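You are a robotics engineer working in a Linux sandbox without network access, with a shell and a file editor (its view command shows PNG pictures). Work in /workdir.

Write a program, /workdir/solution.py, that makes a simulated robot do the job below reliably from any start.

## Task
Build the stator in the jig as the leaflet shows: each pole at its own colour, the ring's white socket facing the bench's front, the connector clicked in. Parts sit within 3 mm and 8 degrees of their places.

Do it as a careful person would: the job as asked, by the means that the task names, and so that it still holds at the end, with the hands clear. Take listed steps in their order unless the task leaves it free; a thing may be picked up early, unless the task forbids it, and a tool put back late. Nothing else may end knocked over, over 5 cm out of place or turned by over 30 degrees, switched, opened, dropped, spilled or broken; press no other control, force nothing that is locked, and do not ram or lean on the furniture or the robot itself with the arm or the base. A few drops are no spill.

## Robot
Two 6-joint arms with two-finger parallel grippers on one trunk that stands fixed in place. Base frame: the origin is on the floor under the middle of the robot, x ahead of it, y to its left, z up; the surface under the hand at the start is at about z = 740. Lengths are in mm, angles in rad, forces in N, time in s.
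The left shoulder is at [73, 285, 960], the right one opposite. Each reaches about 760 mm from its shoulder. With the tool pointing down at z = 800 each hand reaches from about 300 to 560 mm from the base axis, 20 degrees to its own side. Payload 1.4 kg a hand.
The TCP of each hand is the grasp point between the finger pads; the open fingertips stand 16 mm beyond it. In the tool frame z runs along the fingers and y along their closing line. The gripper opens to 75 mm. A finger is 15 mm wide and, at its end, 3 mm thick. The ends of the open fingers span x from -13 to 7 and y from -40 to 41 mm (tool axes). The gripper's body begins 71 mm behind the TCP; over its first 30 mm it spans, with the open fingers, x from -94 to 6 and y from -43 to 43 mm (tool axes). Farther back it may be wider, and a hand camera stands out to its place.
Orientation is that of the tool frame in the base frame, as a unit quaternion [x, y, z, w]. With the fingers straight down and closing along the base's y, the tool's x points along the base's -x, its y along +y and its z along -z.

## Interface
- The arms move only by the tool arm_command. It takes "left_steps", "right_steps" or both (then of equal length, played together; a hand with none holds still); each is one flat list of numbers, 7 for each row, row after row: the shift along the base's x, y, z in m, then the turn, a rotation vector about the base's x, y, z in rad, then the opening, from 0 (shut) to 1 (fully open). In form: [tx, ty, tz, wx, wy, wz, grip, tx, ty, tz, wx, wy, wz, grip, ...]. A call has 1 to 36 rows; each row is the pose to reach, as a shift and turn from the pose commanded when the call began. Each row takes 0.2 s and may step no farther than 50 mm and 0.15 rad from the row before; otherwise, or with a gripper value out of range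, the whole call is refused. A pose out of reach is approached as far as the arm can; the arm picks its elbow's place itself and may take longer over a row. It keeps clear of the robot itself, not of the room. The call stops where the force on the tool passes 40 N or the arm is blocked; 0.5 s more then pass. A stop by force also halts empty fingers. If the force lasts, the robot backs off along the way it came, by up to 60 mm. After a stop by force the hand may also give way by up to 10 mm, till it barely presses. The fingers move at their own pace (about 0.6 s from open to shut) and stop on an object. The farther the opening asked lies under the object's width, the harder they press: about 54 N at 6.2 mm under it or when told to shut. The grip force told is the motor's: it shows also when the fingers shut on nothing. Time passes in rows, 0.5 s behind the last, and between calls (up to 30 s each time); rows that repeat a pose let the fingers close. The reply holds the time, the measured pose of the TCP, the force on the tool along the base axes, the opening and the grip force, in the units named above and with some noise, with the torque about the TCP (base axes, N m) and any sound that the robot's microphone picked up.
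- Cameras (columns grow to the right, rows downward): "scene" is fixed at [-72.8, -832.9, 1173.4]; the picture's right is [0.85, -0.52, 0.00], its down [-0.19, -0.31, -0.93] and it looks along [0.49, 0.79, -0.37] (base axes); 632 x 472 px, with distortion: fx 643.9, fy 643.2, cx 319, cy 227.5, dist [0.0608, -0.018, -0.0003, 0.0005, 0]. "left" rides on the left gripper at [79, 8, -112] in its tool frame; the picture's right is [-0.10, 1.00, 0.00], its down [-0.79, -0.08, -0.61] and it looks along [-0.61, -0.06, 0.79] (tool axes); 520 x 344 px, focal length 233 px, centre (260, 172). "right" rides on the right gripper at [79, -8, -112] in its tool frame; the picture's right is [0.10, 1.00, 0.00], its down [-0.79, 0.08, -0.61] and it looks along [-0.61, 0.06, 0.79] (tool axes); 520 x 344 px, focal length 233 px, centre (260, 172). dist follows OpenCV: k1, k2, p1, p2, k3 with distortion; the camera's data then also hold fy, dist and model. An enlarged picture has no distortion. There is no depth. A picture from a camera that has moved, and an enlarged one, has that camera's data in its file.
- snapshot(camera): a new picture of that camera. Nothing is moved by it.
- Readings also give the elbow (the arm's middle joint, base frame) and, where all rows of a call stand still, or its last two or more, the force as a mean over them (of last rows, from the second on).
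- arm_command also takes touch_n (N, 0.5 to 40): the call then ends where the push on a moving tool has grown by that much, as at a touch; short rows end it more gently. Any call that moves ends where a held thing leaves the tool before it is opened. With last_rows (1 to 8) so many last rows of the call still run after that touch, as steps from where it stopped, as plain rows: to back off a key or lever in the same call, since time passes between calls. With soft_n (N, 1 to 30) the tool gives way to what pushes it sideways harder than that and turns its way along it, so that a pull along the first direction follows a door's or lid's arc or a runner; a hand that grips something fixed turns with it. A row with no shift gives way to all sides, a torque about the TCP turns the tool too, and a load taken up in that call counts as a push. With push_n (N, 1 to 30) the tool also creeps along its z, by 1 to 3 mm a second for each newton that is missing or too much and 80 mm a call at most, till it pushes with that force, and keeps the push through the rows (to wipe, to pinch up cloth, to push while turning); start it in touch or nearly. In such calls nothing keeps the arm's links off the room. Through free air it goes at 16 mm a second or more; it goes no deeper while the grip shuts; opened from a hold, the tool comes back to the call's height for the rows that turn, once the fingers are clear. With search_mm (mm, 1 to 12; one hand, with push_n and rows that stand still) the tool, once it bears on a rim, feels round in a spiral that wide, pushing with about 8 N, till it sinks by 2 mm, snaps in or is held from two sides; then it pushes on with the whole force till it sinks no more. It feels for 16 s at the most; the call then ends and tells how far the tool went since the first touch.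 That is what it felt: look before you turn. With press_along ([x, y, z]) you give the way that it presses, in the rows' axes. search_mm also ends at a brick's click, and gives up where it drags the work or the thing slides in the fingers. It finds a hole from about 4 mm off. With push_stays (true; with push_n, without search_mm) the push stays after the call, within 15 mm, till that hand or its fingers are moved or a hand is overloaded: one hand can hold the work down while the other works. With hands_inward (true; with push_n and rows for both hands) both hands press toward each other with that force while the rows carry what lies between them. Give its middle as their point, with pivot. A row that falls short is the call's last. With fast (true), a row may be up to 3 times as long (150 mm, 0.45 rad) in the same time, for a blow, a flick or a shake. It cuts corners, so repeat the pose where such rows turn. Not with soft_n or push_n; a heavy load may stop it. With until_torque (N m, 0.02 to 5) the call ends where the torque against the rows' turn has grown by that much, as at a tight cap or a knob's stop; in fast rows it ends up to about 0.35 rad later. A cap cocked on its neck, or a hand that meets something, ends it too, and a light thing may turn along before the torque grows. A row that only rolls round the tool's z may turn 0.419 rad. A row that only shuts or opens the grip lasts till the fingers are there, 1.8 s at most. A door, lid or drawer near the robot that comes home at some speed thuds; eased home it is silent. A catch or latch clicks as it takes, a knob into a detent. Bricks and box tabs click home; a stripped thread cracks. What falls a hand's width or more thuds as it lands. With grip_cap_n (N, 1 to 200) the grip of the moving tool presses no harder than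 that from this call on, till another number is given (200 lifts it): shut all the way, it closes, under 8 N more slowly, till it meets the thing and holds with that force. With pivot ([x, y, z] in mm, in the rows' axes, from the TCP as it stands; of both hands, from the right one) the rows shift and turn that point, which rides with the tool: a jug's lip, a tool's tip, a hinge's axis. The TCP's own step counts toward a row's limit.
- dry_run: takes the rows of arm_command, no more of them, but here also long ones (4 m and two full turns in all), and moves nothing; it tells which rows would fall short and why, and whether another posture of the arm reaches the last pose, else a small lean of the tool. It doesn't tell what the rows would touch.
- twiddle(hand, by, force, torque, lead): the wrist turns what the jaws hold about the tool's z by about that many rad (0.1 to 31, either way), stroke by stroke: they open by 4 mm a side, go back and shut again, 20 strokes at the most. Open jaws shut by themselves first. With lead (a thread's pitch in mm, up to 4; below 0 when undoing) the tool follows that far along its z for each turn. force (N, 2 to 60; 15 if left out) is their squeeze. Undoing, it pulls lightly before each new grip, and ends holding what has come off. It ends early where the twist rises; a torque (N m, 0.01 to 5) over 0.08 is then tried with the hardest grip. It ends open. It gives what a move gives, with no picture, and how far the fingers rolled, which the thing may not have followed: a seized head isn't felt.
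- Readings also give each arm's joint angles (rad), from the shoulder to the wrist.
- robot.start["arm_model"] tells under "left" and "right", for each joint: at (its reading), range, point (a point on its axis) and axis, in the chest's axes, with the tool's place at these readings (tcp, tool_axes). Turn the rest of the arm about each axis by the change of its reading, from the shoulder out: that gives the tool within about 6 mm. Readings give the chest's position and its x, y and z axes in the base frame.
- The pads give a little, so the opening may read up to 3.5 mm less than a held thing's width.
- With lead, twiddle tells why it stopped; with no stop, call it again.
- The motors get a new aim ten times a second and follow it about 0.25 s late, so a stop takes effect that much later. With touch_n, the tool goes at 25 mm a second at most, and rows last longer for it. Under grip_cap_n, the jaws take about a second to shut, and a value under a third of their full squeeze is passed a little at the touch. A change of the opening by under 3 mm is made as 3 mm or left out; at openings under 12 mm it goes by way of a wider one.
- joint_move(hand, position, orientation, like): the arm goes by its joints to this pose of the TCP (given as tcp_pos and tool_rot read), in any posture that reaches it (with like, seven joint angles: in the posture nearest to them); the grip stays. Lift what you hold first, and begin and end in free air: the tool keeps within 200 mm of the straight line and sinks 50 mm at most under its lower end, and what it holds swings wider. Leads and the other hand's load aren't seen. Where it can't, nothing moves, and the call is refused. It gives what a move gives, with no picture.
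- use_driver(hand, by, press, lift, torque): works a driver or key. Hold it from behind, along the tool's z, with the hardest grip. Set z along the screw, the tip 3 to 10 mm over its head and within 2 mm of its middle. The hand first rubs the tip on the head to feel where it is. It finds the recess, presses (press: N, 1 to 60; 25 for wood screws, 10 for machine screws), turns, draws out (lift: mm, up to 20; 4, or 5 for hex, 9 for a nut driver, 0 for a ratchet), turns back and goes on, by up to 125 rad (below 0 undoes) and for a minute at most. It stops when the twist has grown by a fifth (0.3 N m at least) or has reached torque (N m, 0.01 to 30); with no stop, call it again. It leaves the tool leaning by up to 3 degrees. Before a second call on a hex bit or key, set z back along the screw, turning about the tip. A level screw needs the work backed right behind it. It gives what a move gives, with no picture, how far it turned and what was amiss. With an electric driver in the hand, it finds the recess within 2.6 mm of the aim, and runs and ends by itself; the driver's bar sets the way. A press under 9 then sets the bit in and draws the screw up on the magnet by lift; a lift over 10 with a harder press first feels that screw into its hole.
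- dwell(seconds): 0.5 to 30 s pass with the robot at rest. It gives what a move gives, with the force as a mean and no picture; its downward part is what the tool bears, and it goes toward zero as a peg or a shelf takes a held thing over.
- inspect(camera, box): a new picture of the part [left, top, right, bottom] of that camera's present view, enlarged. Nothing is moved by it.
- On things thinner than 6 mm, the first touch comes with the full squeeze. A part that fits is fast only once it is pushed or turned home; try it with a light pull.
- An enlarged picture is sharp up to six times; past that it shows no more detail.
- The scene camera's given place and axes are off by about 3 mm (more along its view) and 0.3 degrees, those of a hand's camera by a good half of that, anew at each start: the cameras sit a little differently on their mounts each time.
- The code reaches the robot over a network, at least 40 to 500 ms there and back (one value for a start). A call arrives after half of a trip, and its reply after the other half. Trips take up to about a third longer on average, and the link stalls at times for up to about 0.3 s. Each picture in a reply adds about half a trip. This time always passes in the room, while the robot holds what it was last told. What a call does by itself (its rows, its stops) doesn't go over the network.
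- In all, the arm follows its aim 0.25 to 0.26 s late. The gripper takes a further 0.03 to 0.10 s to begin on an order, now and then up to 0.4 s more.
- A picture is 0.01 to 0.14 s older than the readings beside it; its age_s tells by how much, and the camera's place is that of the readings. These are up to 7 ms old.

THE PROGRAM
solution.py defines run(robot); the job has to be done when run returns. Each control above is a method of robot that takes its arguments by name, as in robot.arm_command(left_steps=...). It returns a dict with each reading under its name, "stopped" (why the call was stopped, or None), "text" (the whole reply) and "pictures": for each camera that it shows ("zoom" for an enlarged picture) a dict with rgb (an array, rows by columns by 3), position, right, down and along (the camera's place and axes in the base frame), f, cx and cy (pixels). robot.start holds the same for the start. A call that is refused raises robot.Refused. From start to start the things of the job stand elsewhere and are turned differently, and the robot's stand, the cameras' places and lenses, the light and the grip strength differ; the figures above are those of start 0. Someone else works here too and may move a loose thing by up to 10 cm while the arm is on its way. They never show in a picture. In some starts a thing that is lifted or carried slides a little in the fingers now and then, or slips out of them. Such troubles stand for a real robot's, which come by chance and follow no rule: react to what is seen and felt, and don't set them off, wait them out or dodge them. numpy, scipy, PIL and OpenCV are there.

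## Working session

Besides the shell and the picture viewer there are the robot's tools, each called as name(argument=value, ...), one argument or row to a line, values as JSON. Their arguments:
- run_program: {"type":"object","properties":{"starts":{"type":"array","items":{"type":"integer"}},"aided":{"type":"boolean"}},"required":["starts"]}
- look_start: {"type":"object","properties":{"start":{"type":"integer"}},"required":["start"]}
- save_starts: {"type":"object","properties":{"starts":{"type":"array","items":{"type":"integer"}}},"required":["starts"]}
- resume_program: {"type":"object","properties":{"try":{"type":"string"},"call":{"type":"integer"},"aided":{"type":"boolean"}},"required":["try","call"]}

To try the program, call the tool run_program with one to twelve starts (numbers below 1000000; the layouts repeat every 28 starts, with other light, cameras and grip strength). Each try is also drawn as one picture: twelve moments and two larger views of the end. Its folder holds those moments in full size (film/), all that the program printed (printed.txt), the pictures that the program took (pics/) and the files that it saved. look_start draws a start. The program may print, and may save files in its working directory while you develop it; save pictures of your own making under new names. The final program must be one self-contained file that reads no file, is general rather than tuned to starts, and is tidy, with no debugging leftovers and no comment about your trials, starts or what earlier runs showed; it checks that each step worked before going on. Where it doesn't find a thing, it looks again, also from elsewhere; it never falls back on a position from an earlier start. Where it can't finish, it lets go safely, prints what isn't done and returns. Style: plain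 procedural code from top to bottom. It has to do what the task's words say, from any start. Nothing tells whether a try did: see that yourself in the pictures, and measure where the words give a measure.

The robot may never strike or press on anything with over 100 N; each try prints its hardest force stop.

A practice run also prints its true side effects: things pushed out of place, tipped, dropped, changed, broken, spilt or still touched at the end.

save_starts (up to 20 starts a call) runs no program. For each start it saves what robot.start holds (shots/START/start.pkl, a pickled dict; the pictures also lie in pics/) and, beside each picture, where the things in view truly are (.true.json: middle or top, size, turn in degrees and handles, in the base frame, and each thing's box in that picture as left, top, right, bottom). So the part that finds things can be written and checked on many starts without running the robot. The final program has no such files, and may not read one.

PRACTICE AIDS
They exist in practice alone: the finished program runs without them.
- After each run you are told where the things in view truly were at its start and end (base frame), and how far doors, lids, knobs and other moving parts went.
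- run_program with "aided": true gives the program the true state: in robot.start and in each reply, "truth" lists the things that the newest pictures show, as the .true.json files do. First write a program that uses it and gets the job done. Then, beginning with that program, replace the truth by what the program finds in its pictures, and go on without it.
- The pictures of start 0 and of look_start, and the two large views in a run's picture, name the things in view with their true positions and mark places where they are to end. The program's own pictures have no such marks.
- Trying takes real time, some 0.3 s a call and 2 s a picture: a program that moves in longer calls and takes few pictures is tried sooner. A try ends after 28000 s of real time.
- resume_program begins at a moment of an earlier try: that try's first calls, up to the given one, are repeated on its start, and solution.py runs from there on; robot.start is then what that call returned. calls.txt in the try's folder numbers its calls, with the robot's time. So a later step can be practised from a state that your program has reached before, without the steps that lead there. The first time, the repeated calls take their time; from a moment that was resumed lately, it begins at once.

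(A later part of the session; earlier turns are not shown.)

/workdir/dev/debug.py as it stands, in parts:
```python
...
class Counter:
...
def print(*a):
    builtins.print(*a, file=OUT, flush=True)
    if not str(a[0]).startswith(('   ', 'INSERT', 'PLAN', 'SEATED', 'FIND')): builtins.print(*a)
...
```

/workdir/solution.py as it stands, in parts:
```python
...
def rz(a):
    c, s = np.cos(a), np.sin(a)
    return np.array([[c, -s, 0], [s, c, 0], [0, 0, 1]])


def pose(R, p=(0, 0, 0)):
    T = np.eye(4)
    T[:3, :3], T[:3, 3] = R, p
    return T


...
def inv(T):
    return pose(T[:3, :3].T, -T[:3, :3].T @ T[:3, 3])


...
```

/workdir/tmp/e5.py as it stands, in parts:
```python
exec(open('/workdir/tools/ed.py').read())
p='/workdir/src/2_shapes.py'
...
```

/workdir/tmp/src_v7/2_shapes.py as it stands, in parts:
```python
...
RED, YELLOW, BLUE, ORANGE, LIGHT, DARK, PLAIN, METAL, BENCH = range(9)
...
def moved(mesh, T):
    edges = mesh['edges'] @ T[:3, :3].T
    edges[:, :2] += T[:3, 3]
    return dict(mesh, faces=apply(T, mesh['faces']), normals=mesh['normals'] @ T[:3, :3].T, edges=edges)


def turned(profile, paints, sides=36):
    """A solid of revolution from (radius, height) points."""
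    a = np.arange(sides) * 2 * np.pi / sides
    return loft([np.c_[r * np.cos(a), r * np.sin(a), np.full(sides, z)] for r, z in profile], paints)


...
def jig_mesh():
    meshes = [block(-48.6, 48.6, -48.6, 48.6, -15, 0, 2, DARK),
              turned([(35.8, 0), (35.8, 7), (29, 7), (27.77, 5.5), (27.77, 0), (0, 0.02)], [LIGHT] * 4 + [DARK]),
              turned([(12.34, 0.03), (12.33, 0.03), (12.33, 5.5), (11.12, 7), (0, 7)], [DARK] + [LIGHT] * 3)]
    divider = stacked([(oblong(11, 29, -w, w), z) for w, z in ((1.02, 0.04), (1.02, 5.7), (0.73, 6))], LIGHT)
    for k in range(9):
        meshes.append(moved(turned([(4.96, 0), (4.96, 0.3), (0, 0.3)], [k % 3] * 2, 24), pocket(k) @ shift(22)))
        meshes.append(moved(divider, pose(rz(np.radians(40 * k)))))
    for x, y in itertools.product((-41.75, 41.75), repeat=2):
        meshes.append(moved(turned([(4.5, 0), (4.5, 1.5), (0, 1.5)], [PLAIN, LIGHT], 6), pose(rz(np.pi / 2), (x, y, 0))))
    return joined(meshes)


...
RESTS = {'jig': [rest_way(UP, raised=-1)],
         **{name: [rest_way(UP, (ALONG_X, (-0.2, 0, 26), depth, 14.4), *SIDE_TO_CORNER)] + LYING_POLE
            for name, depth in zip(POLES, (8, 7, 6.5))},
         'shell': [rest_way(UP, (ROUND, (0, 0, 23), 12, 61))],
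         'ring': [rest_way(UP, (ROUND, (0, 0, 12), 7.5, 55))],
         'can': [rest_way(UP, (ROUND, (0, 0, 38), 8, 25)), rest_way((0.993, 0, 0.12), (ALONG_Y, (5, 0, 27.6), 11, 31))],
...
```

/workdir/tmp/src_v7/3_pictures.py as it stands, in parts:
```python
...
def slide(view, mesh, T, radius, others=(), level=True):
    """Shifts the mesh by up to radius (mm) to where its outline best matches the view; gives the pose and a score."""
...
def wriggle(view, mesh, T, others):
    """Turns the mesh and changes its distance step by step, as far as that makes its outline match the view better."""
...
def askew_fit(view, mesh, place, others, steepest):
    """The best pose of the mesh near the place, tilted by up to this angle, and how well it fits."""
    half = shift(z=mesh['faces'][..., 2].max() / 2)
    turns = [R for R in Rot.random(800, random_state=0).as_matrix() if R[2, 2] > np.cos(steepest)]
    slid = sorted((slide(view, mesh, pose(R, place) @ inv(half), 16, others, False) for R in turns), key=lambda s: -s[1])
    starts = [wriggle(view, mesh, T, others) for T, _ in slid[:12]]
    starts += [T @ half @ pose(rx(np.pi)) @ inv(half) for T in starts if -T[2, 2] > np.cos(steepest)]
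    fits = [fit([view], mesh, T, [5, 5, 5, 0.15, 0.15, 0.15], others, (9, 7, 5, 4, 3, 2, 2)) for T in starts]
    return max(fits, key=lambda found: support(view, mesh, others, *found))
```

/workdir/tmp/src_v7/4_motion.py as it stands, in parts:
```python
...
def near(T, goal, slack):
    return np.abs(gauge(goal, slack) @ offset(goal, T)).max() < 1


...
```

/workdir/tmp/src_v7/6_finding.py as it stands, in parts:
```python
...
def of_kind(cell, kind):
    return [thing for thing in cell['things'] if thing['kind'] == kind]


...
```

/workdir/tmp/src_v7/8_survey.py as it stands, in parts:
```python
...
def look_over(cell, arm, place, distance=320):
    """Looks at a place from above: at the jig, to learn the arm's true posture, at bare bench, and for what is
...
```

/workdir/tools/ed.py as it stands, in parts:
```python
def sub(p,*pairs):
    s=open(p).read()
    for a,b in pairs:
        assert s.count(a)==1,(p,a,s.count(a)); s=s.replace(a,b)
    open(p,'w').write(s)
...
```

```bash
cd /workdir && sed -n 850,1280p solution.py
```

```text
        if ray is not None:
            rays.append(ray)
    if not all(arm['fingertips'].values()):
        return False
    one, other = (np.median(rays, 0) for rays in arm['fingertips'].values())
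    arm['mount'][:3, 3] = (6, 0, 16) - (FULL_GAP + 0.3) / (one - other)[1] * (one + other) / 2
    return True


# ---------------------------------------------------------------- finding things on the bench

GRID = np.stack(np.meshgrid(np.arange(100, 800, 2.0), np.arange(-640, 640, 2.0), indexing='ij'), -1)
# How each kind looks from above: a height, and there rings of (paint, inner radius, outer radius, weight).
LOOKS = {'jig': (20, [(LIGHT, 29, 36, 0.7), (LIGHT, 0, 11, 0.3), (LIGHT, 39, 48, -1), (BENCH, 0, 48, -1)]),
         **{name: (24, [(k, 0, 6, 1), (k, 12, 16, -1)]) for k, name in enumerate(POLES)},
         'shell': (23, [(LIGHT, 28, 31, 2), (LIGHT, 21, 25, -1), (LIGHT, 34, 38, -1), (LIGHT, 0, 20, -2)]),
         'ring': (12, [(ORANGE, 18, 26, 1.3), (DARK, 14, 27, 0.6), (DARK, 34, 39, -0.6), (BENCH, 15, 26, -0.5)]),
         'can': (33, [(LIGHT, 0, 15, 1), (DARK, 0, 15, 0.6), (LIGHT, 22, 27, -1), (DARK, 22, 27, -0.6)]),
         'connector': (12, [(ORANGE, 0, 6, 1), (ORANGE, 15, 20, -1), (DARK, 0, 20, -0.7)])}


def from_above(arm, view, height):
    """The paint maps laid onto the grid, as if all in them were this high; last, a map of what is in sight."""
    free = 1 - silhouette(view, apply(tool_pose(arm), finger_mesh(arm['gap'])['faces']), 6)
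    free[229:] = 0
    uv, depth = project(view, np.dstack([GRID, np.full(GRID.shape[:2], BENCH_Z + height)]))
    uv = np.where(depth[..., None] < 430, uv, -9).astype(np.float32)
    return [cv2.remap(image, uv[..., 0], uv[..., 1], cv2.INTER_LINEAR) for image in [*view['maps'] * free, free]]


def ring_mean(image, inner, outer):
    steps = np.arange(-(outer // 2) - 1, outer // 2 + 2) * 2
    r = np.hypot(*np.meshgrid(steps, steps))
    kernel = ramp(r, inner - 1, inner + 1) * ramp(r, outer + 1, outer - 1)
    return cv2.filter2D(image, -1, kernel / kernel.sum())


def likely_places(arm, view, kind):
    """Points where the view may show a thing of this kind, the likeliest first."""
    height, rings = LOOKS[kind]
    *maps, seen = from_above(arm, view, height)
    radius = KINDS[kind]['radius']
    score = sum(weight * ring_mean(maps[paint], inner, outer) for paint, inner, outer, weight in rings)
    around = ring_mean(maps[BENCH], radius + 8, radius + 18) / (ring_mean(seen, radius + 8, radius + 18) + 0.01)
    score *= ramp(around, 0.2, 0.45) * ramp(ring_mean(seen, 0, radius), 0.8, 1)
    peaks = np.argwhere((score == cv2.dilate(score, np.ones((13, 13)))) & (score > 0.25))
    peaks = sorted(map(tuple, peaks), key=lambda at: -score[at])
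    return [np.r_[GRID[at], BENCH_Z + height] for at in peaks]


def resting(kind, rest, place, yaw):
    """The pose of a thing whose middle is over this place on the bench."""
    R = rz(yaw) @ Rot.align_vectors([UP], [rest['up']])[0].as_matrix()
    bottom = (KINDS[kind]['mesh']['faces'] @ R[2]).min()
    return pose(R, np.r_[place[:2] - R[:2, 2] * KINDS[kind]['height'] / 2, BENCH_Z + rest['raised'] - bottom])


def identify_jig(cell, arm, place):
    """Looks closely for the jig near the place, whose distance is in doubt; gives its pose, or None."""
    view, known, found = close_view(arm, place, 80), cell['jig'], []
    others = hiders(cell, arm, known or {'kind': 'jig', 'T': shift(*place)})
    for yaw in [yaw_of(known['T'])] if known else np.arange(16) * np.pi / 8:
        guesses = [shift(*(place - view['T'][:3, 3]) * farther) @ resting('jig', RESTS['jig'][0], place, yaw + turn)
                   for turn in (0, -0.12, 0.12) for farther in (0, -0.12, -0.06, 0.06, 0.12)]
        found.append(best_fit(view, KINDS['jig']['mesh'], guesses, 14, [10, 10, 10, 0.05, 0.05, 0.1], others))
    T, quality = max(found, key=lambda one: one[1])
    return T if quality > (0.55 if known else 0.73) else None


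def new_thing(kind, T):
    """A loose thing at this pose, or at the like one that is nearest to a way of resting."""
    turns = KINDS[kind]['turns']
    poses = [T @ pose(rz(2 * np.pi * k / turns)) for k in range(turns)]
    return {'kind': kind, 'fitted': False, 'T': max(poses, key=lambda T: max(T[2, :3] @ rest['up'] for rest in RESTS[kind]))}


def identify(cell, arm, kind, place, askew=False):
    """Looks closely for a part of this kind near the place, resting in any way or askew; gives it, or None."""
    view, mesh = close_view(arm, place, KINDS[kind]['radius'] + 22), KINDS[kind]['mesh']
    others, found = hiders(cell, arm, {'kind': kind, 'T': shift(*place)}), []
    for rest in [] if askew else RESTS[kind]:
        turns = 1 if kind in ('shell', 'can') and rest['up'] is UP else 14
        guesses = [resting(kind, rest, place, yaw) for yaw in np.arange(turns) * 2 * np.pi / turns]
        found.append(best_fit(view, mesh, guesses, 14, [10, 10, 3, 0.03, 0.03, 0.3], others))
        if found[-1][1] > 0.75 and kind != 'connector':
            break
    if askew or (0.42 < max(quality for _, quality in found) < 0.7 and kind not in ('shell', 'can')):
        found.append(askew_fit(view, mesh, place, others, 0.6 if kind in ('shell', 'ring') else 2.0))
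    T, quality = max(found, key=lambda one: support(view, mesh, others, *one))
    T = find_socket(view, T, others) if kind == 'ring' else T
    pixels = project(view, apply(T, mesh['faces']))[0]
    whole = ((pixels > 0) & (pixels < view['size'])).all(-1).mean() > 0.85
    return new_thing(kind, T) if quality > 0.55 and whole else None


def of_kind(cell, kind):
    return [thing for thing in cell['things'] if thing['kind'] == kind]


def on_jig(cell, thing):
    return apart(thing['T'], cell['jig']['T']) < 60


def covered(things, view, point):
    """Whether one of the things shows at this point of the view."""
    ray = point - view['T'][:3, 3]
    for thing in things:
        kind = KINDS[thing['kind']]
        axis = apply(thing['T'], np.outer([0.15, 0.5, 0.9], UP * kind['height'])) - view['T'][:3, 3]
        if np.linalg.norm(np.cross(axis, ray), axis=1).min() < (kind['radius'] + 5) * np.linalg.norm(ray):
            return True
    return False


def missing(cell):
    return [kind for kind in KINDS if len(of_kind(cell, kind)) < KINDS[kind]['count']]


def add_thing(cell, thing):
    """Adds a thing to the known ones, unless it is one of them. Tells whether it was new."""
    new = thing and not any(near(thing['T'], other['T'], [26] * 3 + [0.3] * 3) for other in of_kind(cell, thing['kind']))
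    if new:
        cell['things'].append(thing)
    return bool(new)


def find_missing(cell, arm, view):
    """Adds to the known things those missing ones that the view shows on the bench."""
    for kind in missing(cell):
        misses = 0
        for place in likely_places(arm, view, kind):
            if misses < 2 and kind in missing(cell) and not covered(cell['things'], view, place):
                misses += not add_thing(cell, identify(cell, arm, kind, place))


def stray_places(cell, view, paint):
    """The points where the view shows most of this paint that no known thing accounts for."""
    known = joined([moved(KINDS[thing['kind']]['mesh'], thing['T']) for thing in cell['things']])
    stray = view['maps'][paint] * (1 - silhouette(view, known['faces'][known['paints'] == paint], 3))
    stray = cv2.GaussianBlur(stray, (0, 0), 9)
    peaks = np.argwhere((stray == cv2.dilate(stray, np.ones((61, 61)))) & (stray > 0.15))
    places = [on_level(view, at[::-1], BENCH_Z + 32) for at in sorted(map(tuple, peaks), key=lambda at: -stray[at])]
    beside = [thing for thing in cell['things'] if not on_jig(cell, thing)]
    return [place for place in places if not covered(beside, view, place)][:2]


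def find_strays(cell, arm):
    """Adds to the known things those missing ones that lie anyhow on the jig or against it."""
    view = close_view(arm, middle(cell['jig']), 80)
    for kind in missing(cell):
        places = [apply(cell['jig']['T'], 32 * UP)]
        if kind in POLES or kind == 'connector':
            places = stray_places(cell, view, POLES.index(kind) if kind in POLES else ORANGE)
        for place, height in itertools.product(places, (65, 20, 42) if kind in ORDER[-2:] else (32, 14, 54)):
            if kind in missing(cell):
                place = on_level(view, project(view, place)[0], BENCH_Z + height)
                add_thing(cell, identify(cell, arm, kind, place, askew=True))


# ---------------------------------------------------------------- keeping clear and choosing grasps

STAND_X, STAND_Y, STAND_TOP = 172, 450, 865
LEAFLET_SLOPE, BERTH, MOST_LEAN = 1.9, 12, 1.07
PARKED = {'left': np.array([0.7, -0.2, 1.9, 1.3, 0, 0]), 'right': np.array([-0.7, -0.2, 1.9, 1.3, 0, 0])}
# In the tool's frame: points (x, z) on the outline of a finger; points on the gripper's body, on its camera, and on the
# camera's line of sight to the fingertips.
FINGER_RIM = np.array([(6, 16), (0, 16), (-6.5, 16), (6, 6), (6, -6), (6, -20), (6, -38), (6, -55), (-15, 7), (-24, -2),
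                       (-33, -11), (-43, -20), (-53, -28), (-63, -34), (-74, -40), (-86, -44)])
HAND_BODY = np.array([*itertools.product((-94, -70, -44, -20, 6), range(-50, 51, 20), (-71, -100)),
                      *itertools.product((62, 80, 98), (-24, 0, 24), (-100, -118, -136)),
                      *np.linspace((20, 0, -16), (60, 0, -80), 6)])
PAD = np.array([(x, 0, z) for z in np.arange(16, 8, -0.5) for x in np.arange(6, z - 23, -0.5)])


def map_ground(cell):
    """Heights to keep above. Whatever isn't bare bench or a known part may be the leaflet, which leans back."""
    strange = cv2.morphologyEx(np.uint8(cell['bare'] < 0.5), cv2.MORPH_OPEN, np.ones((3, 3)))
    for thing in cell['things']:
        strange[np.linalg.norm(GRID - middle(thing)[:2], axis=2) < KINDS[thing['kind']]['radius'] + 18] = 0
    depth = 2 * cv2.distanceTransform(cv2.dilate(strange, np.ones((5, 5))), cv2.DIST_L2, 3)
    cell['ground'] = BENCH_Z + np.minimum(LEAFLET_SLOPE * depth, 270) * (GRID[..., 0] > 400)
    on_jig = np.abs((GRID - cell['jig']['T'][:2, 3]) @ cell['jig']['T'][:2, :2]).max(2) < 53
    on_nest = np.linalg.norm(GRID - cell['jig']['T'][:2, 3], axis=2) < 38
    cell['ground'][on_jig] = cell['jig']['T'][2, 3] + 1 + 7 * on_nest[on_jig]
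    cell['ground'][(GRID[..., 0] < STAND_X) & (np.abs(GRID[..., 1]) < STAND_Y)] = STAND_TOP
    cell['wide ground'] = cv2.dilate(cell['ground'], np.ones((BERTH + 1,) * 2))


def posts(cell, without, tight=False):
    """Upright cylinders (x, y, radius, top) for all parts but one; unless tight, with room for doubt."""
    found, doubt = [(0, 0, 0, 0)], 0 if tight else 6
    for thing in cell['things']:
        kind, T = KINDS[thing['kind']], thing['T']
        if thing is without or thing is cell['jig']:
            continue
        if thing['fitted']:
            slim = tight and thing['kind'] in POLES
            found.append((*T[:2, 3], kind['radius'] - 4 * slim, T[2, 3] + kind['height'] - 1))
            if thing['kind'] == 'ring':
                found.append((*(T @ SOCKET)[:2, 3], 10, T[2, 3] + 17))
        elif T[2, 2] > 0.9:
            found.append((*T[:2, 3], kind['radius'] + doubt, BENCH_Z + kind['height'] + 1 + doubt))
        else:
            found.append((*middle(thing)[:2], kind['height'] / 2 + 3 + doubt, BENCH_Z + 2 * kind['radius'] - 2 + doubt))
    return np.array(found, float)


def headroom(ground, points, obstacles):
    """How far the points stay above the ground and the obstacles."""
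    at = np.clip((points[:, :2] - GRID[0, 0]) // 2, 0, np.array(GRID.shape[:2]) - 1).astype(int)
    over = np.linalg.norm(points[:, None, :2] - obstacles[:, :2], axis=2) < obstacles[:, 2]
    return (points[:, 2] - np.maximum(ground[at[:, 0], at[:, 1]], (over * obstacles[:, 3]).max(1))).min()


def hand_points(gap):
    x, z = FINGER_RIM.T
    outside = gap / 2 + np.interp(z, FINGER[:, 0], FINGER[:, 2])
    return np.vstack([np.c_[x, side * y, z] for side in (1, -1) for y in (outside, np.full(len(z), gap / 2))]
                     + [HAND_BODY])


def travel(cell, arm, T):
    """Takes the hand and its load to a pose: up as far as needed, across, and down."""
    here, points, obstacles = tool_pose(arm), hand_points(arm['opening']), posts(cell, arm['load']) + [0, 0, 10, 0]
    if arm['load']:
        points = np.vstack([points, apply(arm['load']['in hand'], KINDS[arm['load']['kind']]['mesh']['faces'][::5, 0])])
    for level in np.arange(0, 160, 10) + min(here[2, 3], T[2, 3]):
        a, b = (shift(z=max(level - X[2, 3], 0)) @ X for X in (here, T))
        across = joint_path(arm, joints_for(arm, a), joints_for(arm, b))
        swept = np.vstack([apply(tool_pose(arm, q), points) for q in across])
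        if headroom(cell['ground'], swept, obstacles) > 13 and swept[:, 2].min() > BENCH_Z + KINDS['can']['height']:
            break
    up, down = (straight_path(arm, A, B, 14) if abs(A[2, 3] - B[2, 3]) > 1 else [] for A, B in ((here, a), (b, T)))
    return follow(arm, np.clip(up + across + down, LIMITS[0] + 0.05, LIMITS[1] - 0.05))


def park(cell, arm):
    if np.abs(arm['q'] - PARKED[arm['hand']]).max() > 0.1:
        travel(cell, arm, tool_pose(arm, PARKED[arm['hand']]))


def rest_of(thing):
    return max(RESTS[thing['kind']], key=lambda rest: thing['T'][2, :3] @ rest['up'])


def grasp_of(rest, grip, axis, lean):
    """The poses of the tool and of the gripped spot in the thing's frame, and the room that the hand takes."""
    _, point, depth, width = grip
    y = axis / np.linalg.norm(axis)
    x = np.cross(rest['up'], y) / np.linalg.norm(np.cross(rest['up'], y))
    spot = pose(np.array([x, y, np.cross(x, y)]).T, point)
    pad = PAD @ ry(lean).T
    tip = pad[:, 2].max()
    tool = spot @ pose(ry(lean), (-pad[pad[:, 2] > tip - min(depth, 7), 0].mean(), 0, depth - tip))
    gap = min(width + 14, FULL_GAP)
    return {'tool': tool, 'spot': spot, 'width': width, 'depth': depth, 'gap': gap, 'rest': rest,
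            'spare': grip is not rest['grips'][0], 'body': apply(tool, HAND_BODY),
            'open': apply(tool, hand_points(gap)), 'ajar': apply(tool, hand_points(width + 7))}


def grasps(rest):
    """All ways to take a thing that rests so."""
    if 'grasps' not in rest:
        rest['grasps'] = [grasp_of(rest, grip, side * np.array(axis), lean) for grip in rest['grips']
                          for axis, side, lean in itertools.product(grip[0], (1, -1), np.radians(range(-50, 36, 5)))]
    return rest['grasps']


def surroundings(cell, thing):
    """The posts that the hand must keep off, and those that it had better."""
    return posts(cell, thing, tight=True), posts(cell, thing)


def effort(cell, arm, T, grasp, fingers, obstacles):
    """How awkward this grasp is on a thing at pose T; infinite if it can't be done."""
    tool, (tight, roomy) = T @ grasp['tool'], obstacles
    q, lean = joints_for(arm, tool), np.arccos(np.clip(-tool[2, 2], -1, 1))
    if lean > MOST_LEAN or not within_reach(q, 0.1) or not within_reach(joints_for(arm, shift(z=35) @ tool), 0.06):
        return np.inf
    hand = apply(T, grasp[fingers])
    if headroom(cell['ground'], hand, tight) < 0:
        return np.inf
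    grazing = headroom(cell['ground'], hand, roomy) < 0
    cramped = headroom(cell['wide ground'], apply(T, grasp['body']), roomy + [0, 0, BERTH, 0]) < 0
    unfit = grasp['spare'] and on_jig(cell, {'T': T})
    return ((lean / 0.5) ** 2 + (0.8 / (q[2] - STRAIGHT_ELBOW)) ** 4 + (q[5] / 2.4) ** 4
            + 25 * grazing + 8 * cramped + 12 * unfit)


def mistrust(cell, rest):
    """An added effort for each arm and grasp, as far as they are like those that have just failed."""
    return np.array([[sum(1.5 * (abs(tool[:3, 1] @ grasp['tool'][:3, 1]) > 0.9)
                          + 1.5 * (hand == arm['hand']) * np.exp(-np.sum((offset(tool, grasp['tool'])[3:] / 0.3) ** 2))
                          for hand, tool in cell['failed']) for grasp in grasps(rest)] for arm in cell['arms']])


def efforts(cell, T, rest, fingers, obstacles):
    """The effort for each arm (rows) and each grasp (columns)."""
    return np.array([[effort(cell, arm, T, grasp, fingers, obstacles) for grasp in grasps(rest)]
                     for arm in cell['arms']])


def as_it_rests(thing):
    """The thing's pose, set level on the bench unless it plainly lies on something else."""
    rest = rest_of(thing)
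    R = thing['T'][:3, :3] @ resting(thing['kind'], rest, np.zeros(2), 0)[:3, :3].T
    T = resting(thing['kind'], rest, middle(thing), yaw_of(R))
    return T if thing['T'][2, 3] < T[2, 3] + 9 else thing['T']


def easiest(cell, thing, goals, extra=0.0):
    """The easiest way to take the thing to one of these poses in one go; extra is an added effort for each."""
    rest, obstacles = rest_of(thing), surroundings(cell, thing)
    total = efforts(cell, as_it_rests(thing), rest, 'open', obstacles) + np.reshape(extra, (-1, 1, 1)) + [
        efforts(cell, goal, rest, 'ajar', obstacles) for goal in goals]
    total += mistrust(cell, rest)
    goal, arm, grasp = np.unravel_index(np.argmin(total), total.shape)
    return {'effort': total.min(), 'thing': thing, 'arm': cell['arms'][arm], 'grasp': grasps(rest)[grasp],
            'goal': goals[goal], 'seat': False}


def free_places(cell, thing, count):
    """Places on the bench with room for the thing, near it and the jig but spread out."""
    room = 2 * cv2.distanceTransform(np.uint8(cv2.blur(cell['bare'], (3, 3)) > 0.4), cv2.DIST_L2, 3)
    for x, y, radius, _ in [*posts(cell, thing), (*cell['jig']['T'][:2, 3], 60, 0)]:
        room = np.minimum(room, np.linalg.norm(GRID - (x, y), axis=2) - radius)
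    room -= KINDS[thing['kind']]['radius']
    way = sum(np.linalg.norm(GRID - place[:2], axis=2) for place in (middle(thing), middle(cell['jig']), (330, 0)))
    score = np.where((room > 22) & (GRID[..., 0] > 260), 4 * np.minimum(room, 50) - way, -np.inf)
    places = []
    for _ in range(count):
        places.append(GRID[np.unravel_index(np.argmax(score), score.shape)])
        score[np.linalg.norm(GRID - places[-1], axis=2) < 55] -= 1000
    return places


def stopovers(cell, thing, rest, goals, extra):
    """Poses for the thing to rest on the bench in this way, and the effort of going on from each to a goal."""
    kind, obstacles = thing['kind'], surroundings(cell, thing)
    yaws = np.radians(range(0, 360, 120 if rest['grips'][0][0] is ROUND else 30))
    stops = [resting(kind, rest, place, yaw) for place in free_places(cell, thing, 9) for yaw in yaws]
    ending = np.min([efforts(cell, goal, rest, 'ajar', obstacles) + more for goal, more in zip(goals, extra)], 0)
    ending += mistrust(cell, rest) + 2 + 2 * cell['stopovers']
    return stops, [(efforts(cell, stop, rest, 'open', obstacles) + ending).min() + apart(stop, thing['T']) / 200
                   for stop in stops]


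def clearing_moves(cell, things):
    """Moves that would each take away a loose part that crowds one of the things."""
    crowd = [other for other in cell['things'] if not on_jig(cell, other) and not rest_of(other)['raised']
             and any(0 < apart(other['T'], thing['T']) < KINDS[other['kind']]['radius'] + 50 for thing in things)]
    return [easiest(cell, other, [shift(*place - middle(other)[:2]) @ as_it_rests(other)
                                  for place in free_places(cell, other, 9)], 20 + 2 * cell['stopovers'])
            for other in crowd]


def plan_move(cell, things, seats):
    """The next move for one of these like things: into a seat if there is an easy way, else to a stopover on the
    bench, where it is handed to the other arm, turned or stood up; else a move that makes room."""
    kind = things[0]['kind']
    plans = [dict(easiest(cell, thing, seats), seat=True) for thing in things
             if kind == 'connector' or rest_of(thing)['up'] is UP]
    for thing in things:
        goals, extra = seats, np.zeros(len(seats))
        for rest, enough in ((RESTS[kind][kind == 'connector'], 3), (rest_of(thing), 12)):
            if not rest['raised'] and all(plan['effort'] > enough for plan in plans):
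                goals, extra = stopovers(cell, thing, rest, goals, extra)
                plans.append(easiest(cell, thing, goals, extra))
    if all(plan['effort'] > 20 for plan in plans):
        plans += clearing_moves(cell, things)
    return min(plans, key=lambda plan: plan['effort'])


# ---------------------------------------------------------------- surveying

SURVEY = {'left': [(590, 130), (490, 130), (390, 130), (290, 130), (220, 200)],
          'right': [(590, -240), (490, -240), (390, -240), (290, -240), (220, -340)]}


def vantage(arm, place, distance):
    """A pose of the tool from which its camera sees this place on the bench clear of the fingers, or None."""
    way = np.subtract(place[:2], SHOULDERS[arm['hand']][:2])
    sight = apply(arm['mount'], np.array([0, -0.4, 0.917]) * distance)
    for lean in np.radians(range(0, 50, 3)):
        R = rz(0.5 * np.arctan2(way[1], way[0])) @ ry(np.pi - lean)
        T = pose(R, np.r_[place[:2], BENCH_Z] - R @ sight)
        if within_reach(joints_for(arm, T), 0.06) and T[2, 3] > BENCH_Z + 100:
            return T
    return None


def squared(T):
    """The jig's pose, set level, and square to the robot if it is as nearly so as the arm's readings can tell."""
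    yaw = yaw_of(T)
    square = round(yaw * 2 / np.pi) * np.pi / 2
    return resting('jig', RESTS['jig'][0], T[:3, 3], square if abs(yaw - square) < 0.15 else yaw)


def look_over(cell, arm, place, distance=320):
    """Looks at a place from above: at the jig, to learn the arm's true posture, at bare bench, and for what is
    missing. Tells whether it saw the jig."""
    T = vantage(arm, place, distance)
    if T is None:
        return False
    park(cell, arm['other'])
    arm['opening'] = FULL_GAP
    travel(cell, arm, T)
    view = whole_view(arm)
    places = likely_places(arm, view, 'jig') if calibrate_camera(arm) else []
    seen = identify_jig(cell, arm, places[0]) if places else None
    if seen is not None:
        if not cell['jig']:
            cell['jig'] = new_thing('jig', squared(seen))
            cell['things'].append(cell['jig'])
        correct_bias(arm, seen, cell['jig']['T'])
        arm['set'] = True
    if arm['set']:
        view['T'] = tool_pose(arm) @ arm['mount']
        cell['bare'] = np.maximum(cell['bare'], from_above(arm, view, 0)[BENCH])
        find_missing(cell, arm, view)
    return seen is not None


def find_jig(cell):
    """Finds the jig with each arm in turn."""
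    for arm in reversed(cell['arms']):
        if not any(look_over(cell, arm, place) for place in ((450, -70), (500, -160), (500, 60), (340, -150), (340, 50))):
            raise RuntimeError(f"the {arm['hand']} camera did not find the jig")


def survey(cell):
```

```bash
cd /workdir && sed -n 1280,1712p solution.py; awk 'length>120 {print FILENAME": "FNR}' src/*.py
```

```text
def survey(cell):
    """Looks over the whole bench, and again from other places while something is missing."""
    for again, aside in enumerate(((0, 0), (-40, 90), (45, -100))):
        for arm in cell['arms']:
            for place in SURVEY[arm['hand']]:
                if missing(cell) or not again:
                    look_over(cell, arm, np.add(place, aside))
    if missing(cell):
        raise RuntimeError('not found: ' + ', '.join(missing(cell)))
    map_ground(cell)


def forget(cell, things):
    cell['things'] = [thing for thing in cell['things'] if not any(thing is other for other in things)]


def view_jig(cell, arm):
    """Takes the camera to where it sees the whole jig."""
    return look_over(cell, arm, middle(cell['jig']), 250) or look_over(cell, arm, middle(cell['jig']))


def nearest_arms(cell, thing):
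    return sorted(cell['arms'], key=lambda arm: apart(tool_pose(arm), thing['T']))


def find_again(cell, things):
    """Looks for things that aren't where they were: round the first one's place, on the jig, then everywhere."""
    forget(cell, things)
    for arm in nearest_arms(cell, things[0]):
        for aside in (0, 0), (75, 0), (-50, 50), (-20, -80):
            if missing(cell):
                look_over(cell, arm, np.clip(middle(things[0])[:2] + aside, (280, -480), (620, 480)))
        if missing(cell) and view_jig(cell, arm):
            find_strays(cell, arm)
    if missing(cell):
        survey(cell)
    map_ground(cell)


def set_up(robot):
    arms = [new_arm(robot, hand) for hand in SHOULDERS]
    arms[1]['other'], arms[0]['other'] = arms
    cell = {'arms': arms, 'things': [], 'jig': None, 'failed': [], 'stopovers': 0,
            'bare': np.zeros(GRID.shape[:2]), 'ground': np.full(GRID.shape[:2], BENCH_Z + 60)}
    for arm in arms:
        park(cell, arm)
        whole_view(arm)
        calibrate_camera(arm)
    return cell


# ---------------------------------------------------------------- picking and fitting

GRIP_FORCE, HARDEST_PUSH = 25, 33
# The way into its seat for each kind, as (outward, above) in the seat's frame: stations to pass, and the mouth,
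# where it meets the rim; how closely to line up there (mm and rad); and the height to let go at.
WAYS = {**{name: {'stations': [(8, 37), (6, 13)], 'mouth': (0.3, 6), 'slack': [0.6, 0.35, 1.5, 0.02, 0.03, 0.025],
                  'let go': 2.5} for name in POLES},
        'shell': {'stations': [(0, 32)], 'mouth': (0, 19), 'slack': [0.5, 0.5, 1.8, 0.02, 0.02, 0.1], 'let go': 2.5},
        'ring': {'stations': [(0, 17)], 'mouth': (0, 4), 'slack': [0.5, 0.5, 1.8, 0.02, 0.02, 0.025], 'let go': 1.8},
        'can': {'stations': [(0, 44)], 'mouth': (0, 26), 'slack': [0.5, 0.5, 1.8, 0.018, 0.018, 0.1], 'let go': 3},
        'connector': {'stations': [(0, 27), (0, 13)], 'mouth': (0, 4), 'slack': [0.5, 0.45, 1.8, 0.03, 0.03, 0.025],
                      'let go': 1.2}}
HOVER = 3.2


def close_in(arm, now, goal, scale):
    """One move toward the goal, of a frame that rides with the tool. Tells whether it was there already."""
    if np.abs(scale @ offset(goal, now)).max() < 1:
        return True
    if near(now, goal, [8, 8, 8, 0.04, 0.04, 0.08]):
        tap(arm, now, goal, scale)
    else:
        glide(arm, goal @ inv(now) @ tool_pose(arm))
    return False


def reach_round(cell, arm, thing, grasp):
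    """Lowers the open fingers round the thing. Tells whether they got there."""
    rider, easing = inv(grasp['tool']) @ grasp['spot'], np.array([0.12, 0.1, 0.16, 0.003, 0.003, 0.003])
    for height, slack in ((grasp['depth'] + 5, [3, 2, 3, 0.04, 0.04, 0.06]), (0, [1.3, 1.2, 0.7, 0.035, 0.035, 0.04])):
        for attempt in range(16):
            now, goal = tool_pose(arm) @ rider, shift(z=height) @ thing['T'] @ grasp['spot']
            if close_in(arm, now, goal, gauge(goal, slack + attempt * easing)):
                break
            blocked = attempt > 3 and (now - goal)[2, 3] > 8
            if blocked or not (sight_thing(cell, arm, thing, 6) or sight_thing(cell, arm, thing, 14)):
                return False
        else:
            return False
    return True


def rise(arm, height):
    glide(arm, shift(z=height) @ tool_pose(arm))


def holds(arm, grasp):
    return grasp['width'] - 4.5 < arm['gap'] < grasp['width'] + 3


def let_go(arm, grasp, room=7):
    arm['load'] = None
    set_opening(arm, grasp['width'] + room)
    rise(arm, grasp['depth'] + 16)


def centred(arm, thing, grasp):
    """The thing's pose in the hand once the fingers have pushed it to their middle, and square to them."""
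    spot = inv(grasp['tool']) @ grasp['spot']
    kept = [1, 0, 1, 1, 1, 1] if thing['kind'] == 'ring' else [1, 0, 1, 0, 1, 0]
    return nudged(spot, offset(inv(tool_pose(arm)) @ thing['T'] @ grasp['spot'], spot) * kept) @ inv(grasp['spot'])


def take_hold(cell, arm, thing, grasp):
    """Shuts the fingers on the thing. Tells whether they hold it."""
    park(cell, arm['other'])
    arm['opening'], expected = grasp['gap'], thing['T']
    travel(cell, arm, shift(z=grasp['depth'] + 24) @ as_it_rests(thing) @ grasp['tool'])
    if on_jig(cell, thing):
        sight_jig(cell, arm)
    there = sight_thing(cell, arm, thing, 24) and near(thing['T'], expected, [40] * 3 + [0.3] * 3)
    if not there or not reach_round(cell, arm, thing, grasp):
        rise(arm, 20)
        return False
    set_opening(arm, 0, grip_cap_n=GRIP_FORCE)
    thing['in hand'] = centred(arm, thing, grasp)
    arm['load'], arm['grasp'] = thing, grasp
    if not holds(arm, grasp):
        let_go(arm, grasp)
    return bool(arm['load'])


def pick(cell, arm, thing, grasp):
    """Takes the thing up. Tells whether the hand holds it."""
    if take_hold(cell, arm, thing, grasp):
        rise(arm, 12)
        if not holds(arm, grasp) or not sight_load(cell, arm):
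            let_go(arm, grasp)
    return bool(arm['load'])


def host_of(cell, thing):
    return of_kind(cell, 'ring' if thing['kind'] == 'connector' else 'jig')[0]


def watch(cell, arm, grasp):
    """Looks where the held thing is against what it goes into. Tells whether it saw both."""
    seen, host = holds(arm, grasp) and sight_load(cell, arm) and sight_jig(cell, arm), host_of(cell, arm['load'])
    if seen and host is not cell['jig']:
        sight_thing(cell, arm, host, 3, enough=0.35)
    return seen


def steer(cell, arm, grasp, place, slack, hover=0.0):
    """Brings the held thing to where the shoulder alone would lower it onto the goal, that far above it.
    Tells whether it got there."""
    for attempt in range(20):
        now, goal = arm['load']['T'], host_of(cell, arm['load'])['T'] @ place
        slant = levers(arm, now)[:, 1]
        slant /= slant[2]
        shear = np.eye(6)
        shear[:, 2] = 2 * shear[:, 2] - slant
        if close_in(arm, now, nudged(goal, hover * slant), gauge(goal, slack) @ shear / (1 + attempt / 14)):
            return True
        if not watch(cell, arm, grasp):
            break
    return False


def dip(arm, depth):
    """Lowers the held thing by the shoulder alone, whose arc is known better than any move of several joints."""
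    shoulder = np.eye(6)[1]
    q = arm['q'] - shoulder * depth / levers(arm, arm['load']['T'])[2, 1]
    lead = friction(arm, DRAG, q, shoulder)
    play(arm, [arm['q'], q + 0.6 * lead, q + lead, q + lead, q])


def insert(cell, arm, seat, grasp):
    """Takes the held thing into its seat, deep enough to let go. Tells whether it is in."""
    thing = arm['load']
    way, host, plug = WAYS[thing['kind']], host_of(cell, thing), thing['kind'] == 'connector'
    place = inv(host['T']) @ seat
    stations = [place @ shift(out, 0, above) for out, above in way['stations']]
    if not travel(cell, arm, host['T'] @ stations[0] @ inv(thing['in hand'])) or not watch(cell, arm, grasp):
        return False
    roughly = np.maximum(way['slack'], [2.5, 1.8, 4, 0.02, 0.02, 0.04])
    if not all(steer(cell, arm, grasp, station, roughly) for station in stations):
        return False
    out, rim = way['mouth']
    for attempt in range(9 if plug else 5):
        aside = rz(2.4 * attempt)[0] * 0.3 * np.sqrt(attempt) * ((3, 0.5, 0) if plug else 1)
        if not steer(cell, arm, grasp, place @ shift(*aside + (out, 0, rim)), way['slack'], HOVER):
            return False
        dip(arm, (thing['T'] - host['T'] @ place)[2, 3] - rim + 3)
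        stalls, height = 0, rim
        while stalls < 2:
            if not watch(cell, arm, grasp):
                return False
            seat = host['T'] @ place
            before, height = height, (thing['T'] - seat)[2, 3]
            stalls += before - height < 0.7
            astray = not near(thing['T'], seat, [3, 2.4 if height < rim - 1 else 1.8, 99, 0.1, 0.1, 0.2])
            if astray:
                break
            if height < way['let go'] or (stalls == 2 and thing['kind'] in POLES and height < way['mouth'][1] - 1.3):
                return True
            if stalls < 2:
                glide(arm, seat @ shift(out, 0, max(height - 7, -3)) @ inv(thing['in hand']), 4)
        rim = np.clip(height, way['mouth'][1] - 1 if astray else 0, way['mouth'][1])
    return False


def set_down(cell, arm, goal, grasp):
    """Stands the held thing on the bench and lets go."""
    tool = goal @ inv(arm['load']['in hand'])
    if travel(cell, arm, shift(z=16) @ tool) and holds(arm, grasp) and sight_load(cell, arm):
        tool = goal @ inv(arm['load']['in hand'])
        glide(arm, shift(z=9) @ tool)
        glide(arm, shift(z=-6) @ tool, 3)
    let_go(arm, grasp, 16)


def put_aside(cell, arm, grasp):
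    """Gets rid of whatever the hand still holds, at a free place on the bench."""
    thing = arm['load']
    if not holds(arm, grasp):
        return let_go(arm, grasp)
    stops = [resting(thing['kind'], grasp['rest'], place, yaw)
             for place in free_places(cell, thing, 9) for yaw in np.radians(range(0, 360, 30))]
    obstacles = surroundings(cell, thing)
    set_down(cell, arm, min(stops, key=lambda stop: effort(cell, arm, stop, grasp, 'open', obstacles)), grasp)


def push(arm):
    """Pushes the held thing straight down, ever harder, till it is heard to snap in. Tells whether it was."""
    set_opening(arm, 0, grip_cap_n=2 * GRIP_FORCE)
    q, lead = arm['q'], -levers(arm, arm['load']['T'])[2] / STIFFNESS
    for force in range(8, 44, 4):
        reply = play(arm, [q + lead * (force - 2)] + [q + lead * force] * 3)
        heard = any(sound in reply['text'] for sound in ('snap', 'click'))
        if heard or reply['stopped'] or reply[arm['hand'] + '_ft_force'][2] > HARDEST_PUSH:
            break
    play(arm, np.linspace(arm['aim'], arm['q'], 6))
    return heard


# ---------------------------------------------------------------- the job

def loose(cell, kind):
    return [thing for thing in of_kind(cell, kind) if not thing['fitted']]


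def seats_for(cell, kind):
    """The poses that would do for a part of this kind; for the connector, before it is clicked in."""
    jig = cell['jig']['T']
    if kind in POLES:
        return [jig @ pocket(k) for k in range(POLES.index(kind), 9, 3)]
    if kind == 'ring':
        return [max([jig @ pose(rz(k * np.pi / 2), 26 * UP) for k in range(4)], key=lambda T: T[0, 0])]
    if kind == 'connector':
        return [of_kind(cell, 'ring')[0]['T'] @ SOCKET @ pose(rz(turn), 2.4 * UP) for turn in (0, np.pi)]
    return [jig @ pose(rz(turn), {'shell': 7, 'can': 12}[kind] * UP) for turn in np.radians(range(0, 360, 30))]


def free_seats(cell, kind):
    return [seat for seat in seats_for(cell, kind)
            if not any(thing['fitted'] and apart(seat, thing['T']) < 8 for thing in of_kind(cell, kind))]


def seat_of(cell, thing):
    """The seat that is nearest to the thing."""
    return min(seats_for(cell, thing['kind']), key=lambda seat: np.linalg.norm(offset(seat, thing['T'])))


def sits_in(thing, seat):
    play_mm, tilt = (3, 0.2) if thing['kind'] == 'connector' else (2.2, 0.08)
    turn = 4 if thing['kind'] in ('shell', 'can') else 0.125
    return near(thing['T'], shift(z=-1) @ seat, [play_mm, play_mm, 3, tilt, tilt, turn])


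def is_seated(cell, arm, thing):
    """Looks whether the thing sits in its seat."""
    seat = seat_of(cell, thing)
    if thing['kind'] != 'ring':
        thing['T'] = seat
    return sight_thing(cell, arm, thing, 5) and sits_in(thing, seat)


def make_move(cell, plan):
    """Carries out a plan. Tells whether the thing got to where it was meant to."""
    arm, thing, grasp, goal = plan['arm'], plan['thing'], plan['grasp'], plan['goal']
    if not pick(cell, arm, thing, grasp):
        return False
    if not plan['seat']:
        set_down(cell, arm, goal, grasp)
        return sight_thing(cell, arm, thing, 10)
    if not insert(cell, arm, goal, grasp):
        put_aside(cell, arm, grasp)
        return False
    let_go(arm, grasp)
    thing['fitted'] = any(look(cell, arm) and is_seated(cell, arm, thing) for look in (sight_jig, view_jig))
    return thing['fitted']


def out_of_place(cell, kinds):
    """Those fitted parts of these kinds that neither camera sees in their seats."""
    things = [thing for kind in kinds for thing in of_kind(cell, kind) if thing['fitted']]
    for arm in nearest_arms(cell, cell['jig']):
        if things and view_jig(cell, arm):
            things = [thing for thing in things if not is_seated(cell, arm, thing)]
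    return things


def track_down(cell, things):
    """Finds things again; those that turn out to sit in a seat count as fitted."""
    find_again(cell, things)
    for thing in [thing for kind in ORDER for thing in loose(cell, kind) if on_jig(cell, thing)]:
        thing['fitted'] = any(sits_in(thing, seat) for seat in free_seats(cell, thing['kind']))


def take_stock(cell, plan):
    """After a move that failed, finds out where its part is and what else has moved."""
    arm, thing = plan['arm'], plan['thing']
    cell['failed'].append((arm['hand'], plan['grasp']['tool']))
    lost = [] if not on_jig(cell, thing) and sight_thing(cell, arm, thing, 10) else [thing]
    if thing['kind'] in POLES or (thing['kind'] == 'shell' and not lost):
        lost += out_of_place(cell, POLES)
    if lost:
        track_down(cell, lost)
    if len(cell['failed']) % 2 == 0:
        forget(cell, [thing for thing in cell['things'] if not on_jig(cell, thing)])
        survey(cell)


def fit_all(cell, kinds):
    """Fits the parts of these kinds in their order, but first any that lies about on the jig."""
    for _ in range(60):
        things = [thing for kind in kinds for thing in loose(cell, kind)]
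        if not things:
            return
        things = [thing for thing in things if on_jig(cell, thing)][-1:] or loose(cell, things[0]['kind'])
        plan = plan_move(cell, things, free_seats(cell, things[0]['kind']))
        if len(cell['failed']) >= (9 if np.isfinite(plan['effort']) else 4):
            break
        if np.isinf(plan['effort']) or not make_move(cell, plan):
            take_stock(cell, plan)
        elif plan['seat']:
            cell['failed'] = []
        cell['stopovers'] = 0 if plan['seat'] else cell['stopovers'] + 1
    raise RuntimeError(f"the {things[0]['kind']} could not be fitted")


def fit_poles(cell):
    """Fits the nine poles, and again any that the others have unsettled."""
    for _ in range(3):
        fit_all(cell, POLES)
        unsettled = out_of_place(cell, POLES)
        if not unsettled:
            return
        track_down(cell, unsettled)
    raise RuntimeError('the poles do not stay in their pockets')


def square_ring(cell, arm, grasp):
    """Turns the ring by the held connector till its socket faces the front."""
    ring, thing = of_kind(cell, 'ring')[0], arm['load']
    for _ in range(8):
        turn = offset(seat_of(cell, ring), ring['T'])[5]
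        if abs(turn) < 0.05:
            break
        goal = ring['T'] @ pose(rz(np.clip(turn, -0.07, 0.07))) @ inv(ring['T']) @ thing['T']
        tap(arm, thing['T'], goal, gauge(goal, [0.5, 0.4, 1, 0.03, 0.03, 0.03]))
        if not watch(cell, arm, grasp):
            break


def press_home(cell, thing, clicked):
    """Takes the connector from above where it stands in the socket, pushes it home unless it is, and squares the
    ring by it. Tells whether it is clicked in."""
    plan = easiest(cell, thing, [thing['T']])
    arm, grasp = plan['arm'], plan['grasp']
    if np.isfinite(plan['effort']) and take_hold(cell, arm, thing, grasp):
        clicked = clicked or push(arm)
        if watch(cell, arm, grasp):
            clicked = clicked or (thing['T'] - seat_of(cell, thing))[2, 3] < -1.2
            square_ring(cell, arm, grasp)
        let_go(arm, grasp)
    if not clicked:
        cell['failed'].append((arm['hand'], grasp['tool']))
    return clicked


def fit_connector(cell):
    """Fits the connector and clicks it in, then looks the finished stator over."""
    clicked = False
    for _ in range(5):
        fit_all(cell, ['connector'])
        thing = of_kind(cell, 'connector')[0]
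        clicked = press_home(cell, thing, clicked)
        amiss = [other['kind'] for other in out_of_place(cell, ['ring', 'can', 'connector'])]
        if clicked and not amiss:
            return
        if not clicked and 'connector' in amiss:
            track_down(cell, [thing])
    raise RuntimeError(f"the {' and '.join(amiss)} stayed out of place" if clicked else 'the connector would not click in')


def build(cell):
    fit_poles(cell)
    fit_all(cell, ORDER[:-1])
    fit_connector(cell)


def withdraw(cell):
    for arm in cell['arms']:
        with contextlib.suppress(arm['robot'].Refused):
            if arm['load']:
                put_aside(cell, arm, arm['grasp'])
            park(cell, arm)


def run(robot):
    cell = set_up(robot)
    try:
        find_jig(cell)
        survey(cell)
        build(cell)
        print('The stator is built.')
    except (RuntimeError, robot.Refused) as trouble:
        undone = [kind for kind in ORDER if loose(cell, kind) or kind in missing(cell)]
        print(f"Not finished: {trouble}. Not fitted: {', '.join(undone) or 'nothing'}.")
    withdraw(cell)
src/2_shapes.py: 73
src/3_pictures.py: 264
src/6_finding.py: 65
src/6_finding.py: 112
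src/8_survey.py: 54
src/a_job.py: 159
```

```bash
cd /workdir && cat tools/ed.py && python - <<'E'
exec(open('tools/ed.py').read())
sub('src/2_shapes.py',("""    for x, y in itertools.product((-41.75, 41.75), repeat=2):
        meshes.append(moved(turned([(4.5, 0), (4.5, 1.5), (0, 1.5)], [PLAIN, LIGHT], 6), pose(rz(np.pi / 2), (x, y, 0))))
""","""    bolt = turned([(4.5, 0), (4.5, 1.5), (0, 1.5)], [PLAIN, LIGHT], 6)
    for x, y in itertools.product((-41.75, 41.75), repeat=2):
        meshes.append(moved(bolt, pose(rz(np.pi / 2), (x, y, 0))))
"""))
sub('src/3_pictures.py',("""    slid = sorted((slide(view, mesh, pose(R, place) @ inv(half), 16, others, False) for R in turns), key=lambda s: -s[1])
    starts = [wriggle(view, mesh, T, others) for T, _ in slid[:12]]
""","""    slid = [slide(view, mesh, pose(R, place) @ inv(half), 16, others, False) for R in turns]
    starts = [wriggle(view, mesh, T, others) for T, _ in sorted(slid, key=lambda s: -s[1])[:12]]
"""))
sub('src/6_finding.py',("""    return {'kind': kind, 'fitted': False, 'T': max(poses, key=lambda T: max(T[2, :3] @ rest['up'] for rest in RESTS[kind]))}
""","""    T = max(poses, key=lambda X: max(X[2, :3] @ rest['up'] for rest in RESTS[kind]))
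    return {'kind': kind, 'fitted': False, 'T': T}
"""),("""    new = thing and not any(near(thing['T'], other['T'], [26] * 3 + [0.3] * 3) for other in of_kind(cell, thing['kind']))
""","""    new = thing and not any(near(thing['T'], other['T'], [26] * 3 + [0.3] * 3)
                            for other in of_kind(cell, thing['kind']))
"""))
sub('src/8_survey.py',("""        if not any(look_over(cell, arm, place) for place in ((450, -70), (500, -160), (500, 60), (340, -150), (340, 50))):
""","""        if not any(look_over(cell, arm, place) for place in WITHIN_BOTH_ARMS):
"""),("""SURVEY = {'left'""","""# Places on the bench to look at: those that both cameras can see, and a sweep for each.
WITHIN_BOTH_ARMS = [(450, -70), (500, -160), (500, 60), (340, -150), (340, 50)]
SURVEY = {'left'"""))
sub('src/a_job.py',("""    raise RuntimeError(f"the {' and '.join(amiss)} stayed out of place" if clicked else 'the connector would not click in')
""","""    if clicked:
        raise RuntimeError(f"the {' and '.join(amiss)} stayed out of place")
    raise RuntimeError('the connector would not click in')
"""))
s=open('src/8_survey.py').read().replace('WITHIN_BOTH_ARMS','COMMON_GROUND'); open('src/8_survey.py','w').write(s)
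s=open('src/4_motion.py').read().rstrip('\n')+'\n\n\n'; open('src/4_motion.py','w').write(s)
E
cat src/*.py > solution.py; python -c "import solution"; awk 'length>120' solution.py | wc -l
python - <<'E'
import ast,re,collections
src=open('/workdir/solution.py').read()
t=ast.parse(src)
names=[n.name for n in t.body if isinstance(n,ast.FunctionDef)]
for n in t.body:
    if isinstance(n,ast.Assign):
        for x in n.targets:
            names+= [y.id for y in ast.walk(x) if isinstance(y,ast.Name)]
print([n for n in names if len(re.findall(r'\b'+n+r'\b',src))<2], [n for n,c in collections.Counter(names).items() if c>1])
# unused locals / args
for f in t.body:
    if isinstance(f,ast.FunctionDef):
        st={y.id for y in ast.walk(f) if isinstance(y,ast.Name) and isinstance(y.ctx,ast.Store)}|{a.arg for a in f.args.args}
        ld={y.id for y in ast.walk(f) if isinstance(y,ast.Name) and isinstance(y.ctx,ast.Load)}
        if st-ld-{'_'}: print(f.name,st-ld)
        import builtins
        lam={a.arg for y in ast.walk(f) if isinstance(y,ast.Lambda) for a in y.args.args}
        und=ld-st-set(names)-set(dir(builtins))-{'np','cv2','Rot','itertools','contextlib'}-lam
        if und: print('undefined',f.name,und)
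E
grep -n -B3 '^# -----' solution.py | head -60; rm -rf __pycache__
```

```text
def sub(p,*pairs):
    s=open(p).read()
    for a,b in pairs:
        assert s.count(a)==1,(p,a,s.count(a)); s=s.replace(a,b)
    open(p,'w').write(s)
def cut(p,a,b,new):
    s=open(p).read(); i=s.index(a); j=s.index(b,i) if b else len(s); open(p,'w').write(s[:i]+new+s[j:])
0
['RED', 'BLUE'] []
undefined block {'inset', 'c'}
undefined rest_way {'raised', 'grips'}
undefined play {'options'}
undefined set_opening {'options'}
undefined measure {'options'}
undefined run {'trouble'}
14-UP = np.array([0.0, 0.0, 1.0])
15-
16-
17:# ---------------------------------------------------------------- poses and kinematics
--
106-    return np.array([offset(forward(hand, q + step) @ rider, T) for step in np.eye(6) * 1e-5]).T / 1e-5
107-
108-
109:# ---------------------------------------------------------------- shapes
--
264-                       rest_way(-UP, (ALONG_Y, (0, 0, 5), 9, 17))]}
265-
266-
267:# ---------------------------------------------------------------- pictures
--
534-    return max(fits, key=lambda found: support(view, mesh, others, *found))
535-
536-
537:# ---------------------------------------------------------------- moving a soft arm
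--
696-    arm['kick'] = np.clip(arm['kick'], 0.5 * KICK, 1.6 * KICK)
697-
698-
699:# ---------------------------------------------------------------- looking with a hand camera
--
859-    return True
860-
861-
862:# ---------------------------------------------------------------- finding things on the bench
--
1011-                add_thing(cell, identify(cell, arm, kind, place, askew=True))
1012-
1013-
1014:# ---------------------------------------------------------------- keeping clear and choosing grasps
--
1225-    return min(plans, key=lambda plan: plan['effort'])
1226-
1227-
1228:# ---------------------------------------------------------------- surveying
--
1335-    return cell
1336-
1337-
1338:# ---------------------------------------------------------------- picking and fitting
--
1531-    return heard
1532-
1533-
1534:# ---------------------------------------------------------------- the job
```

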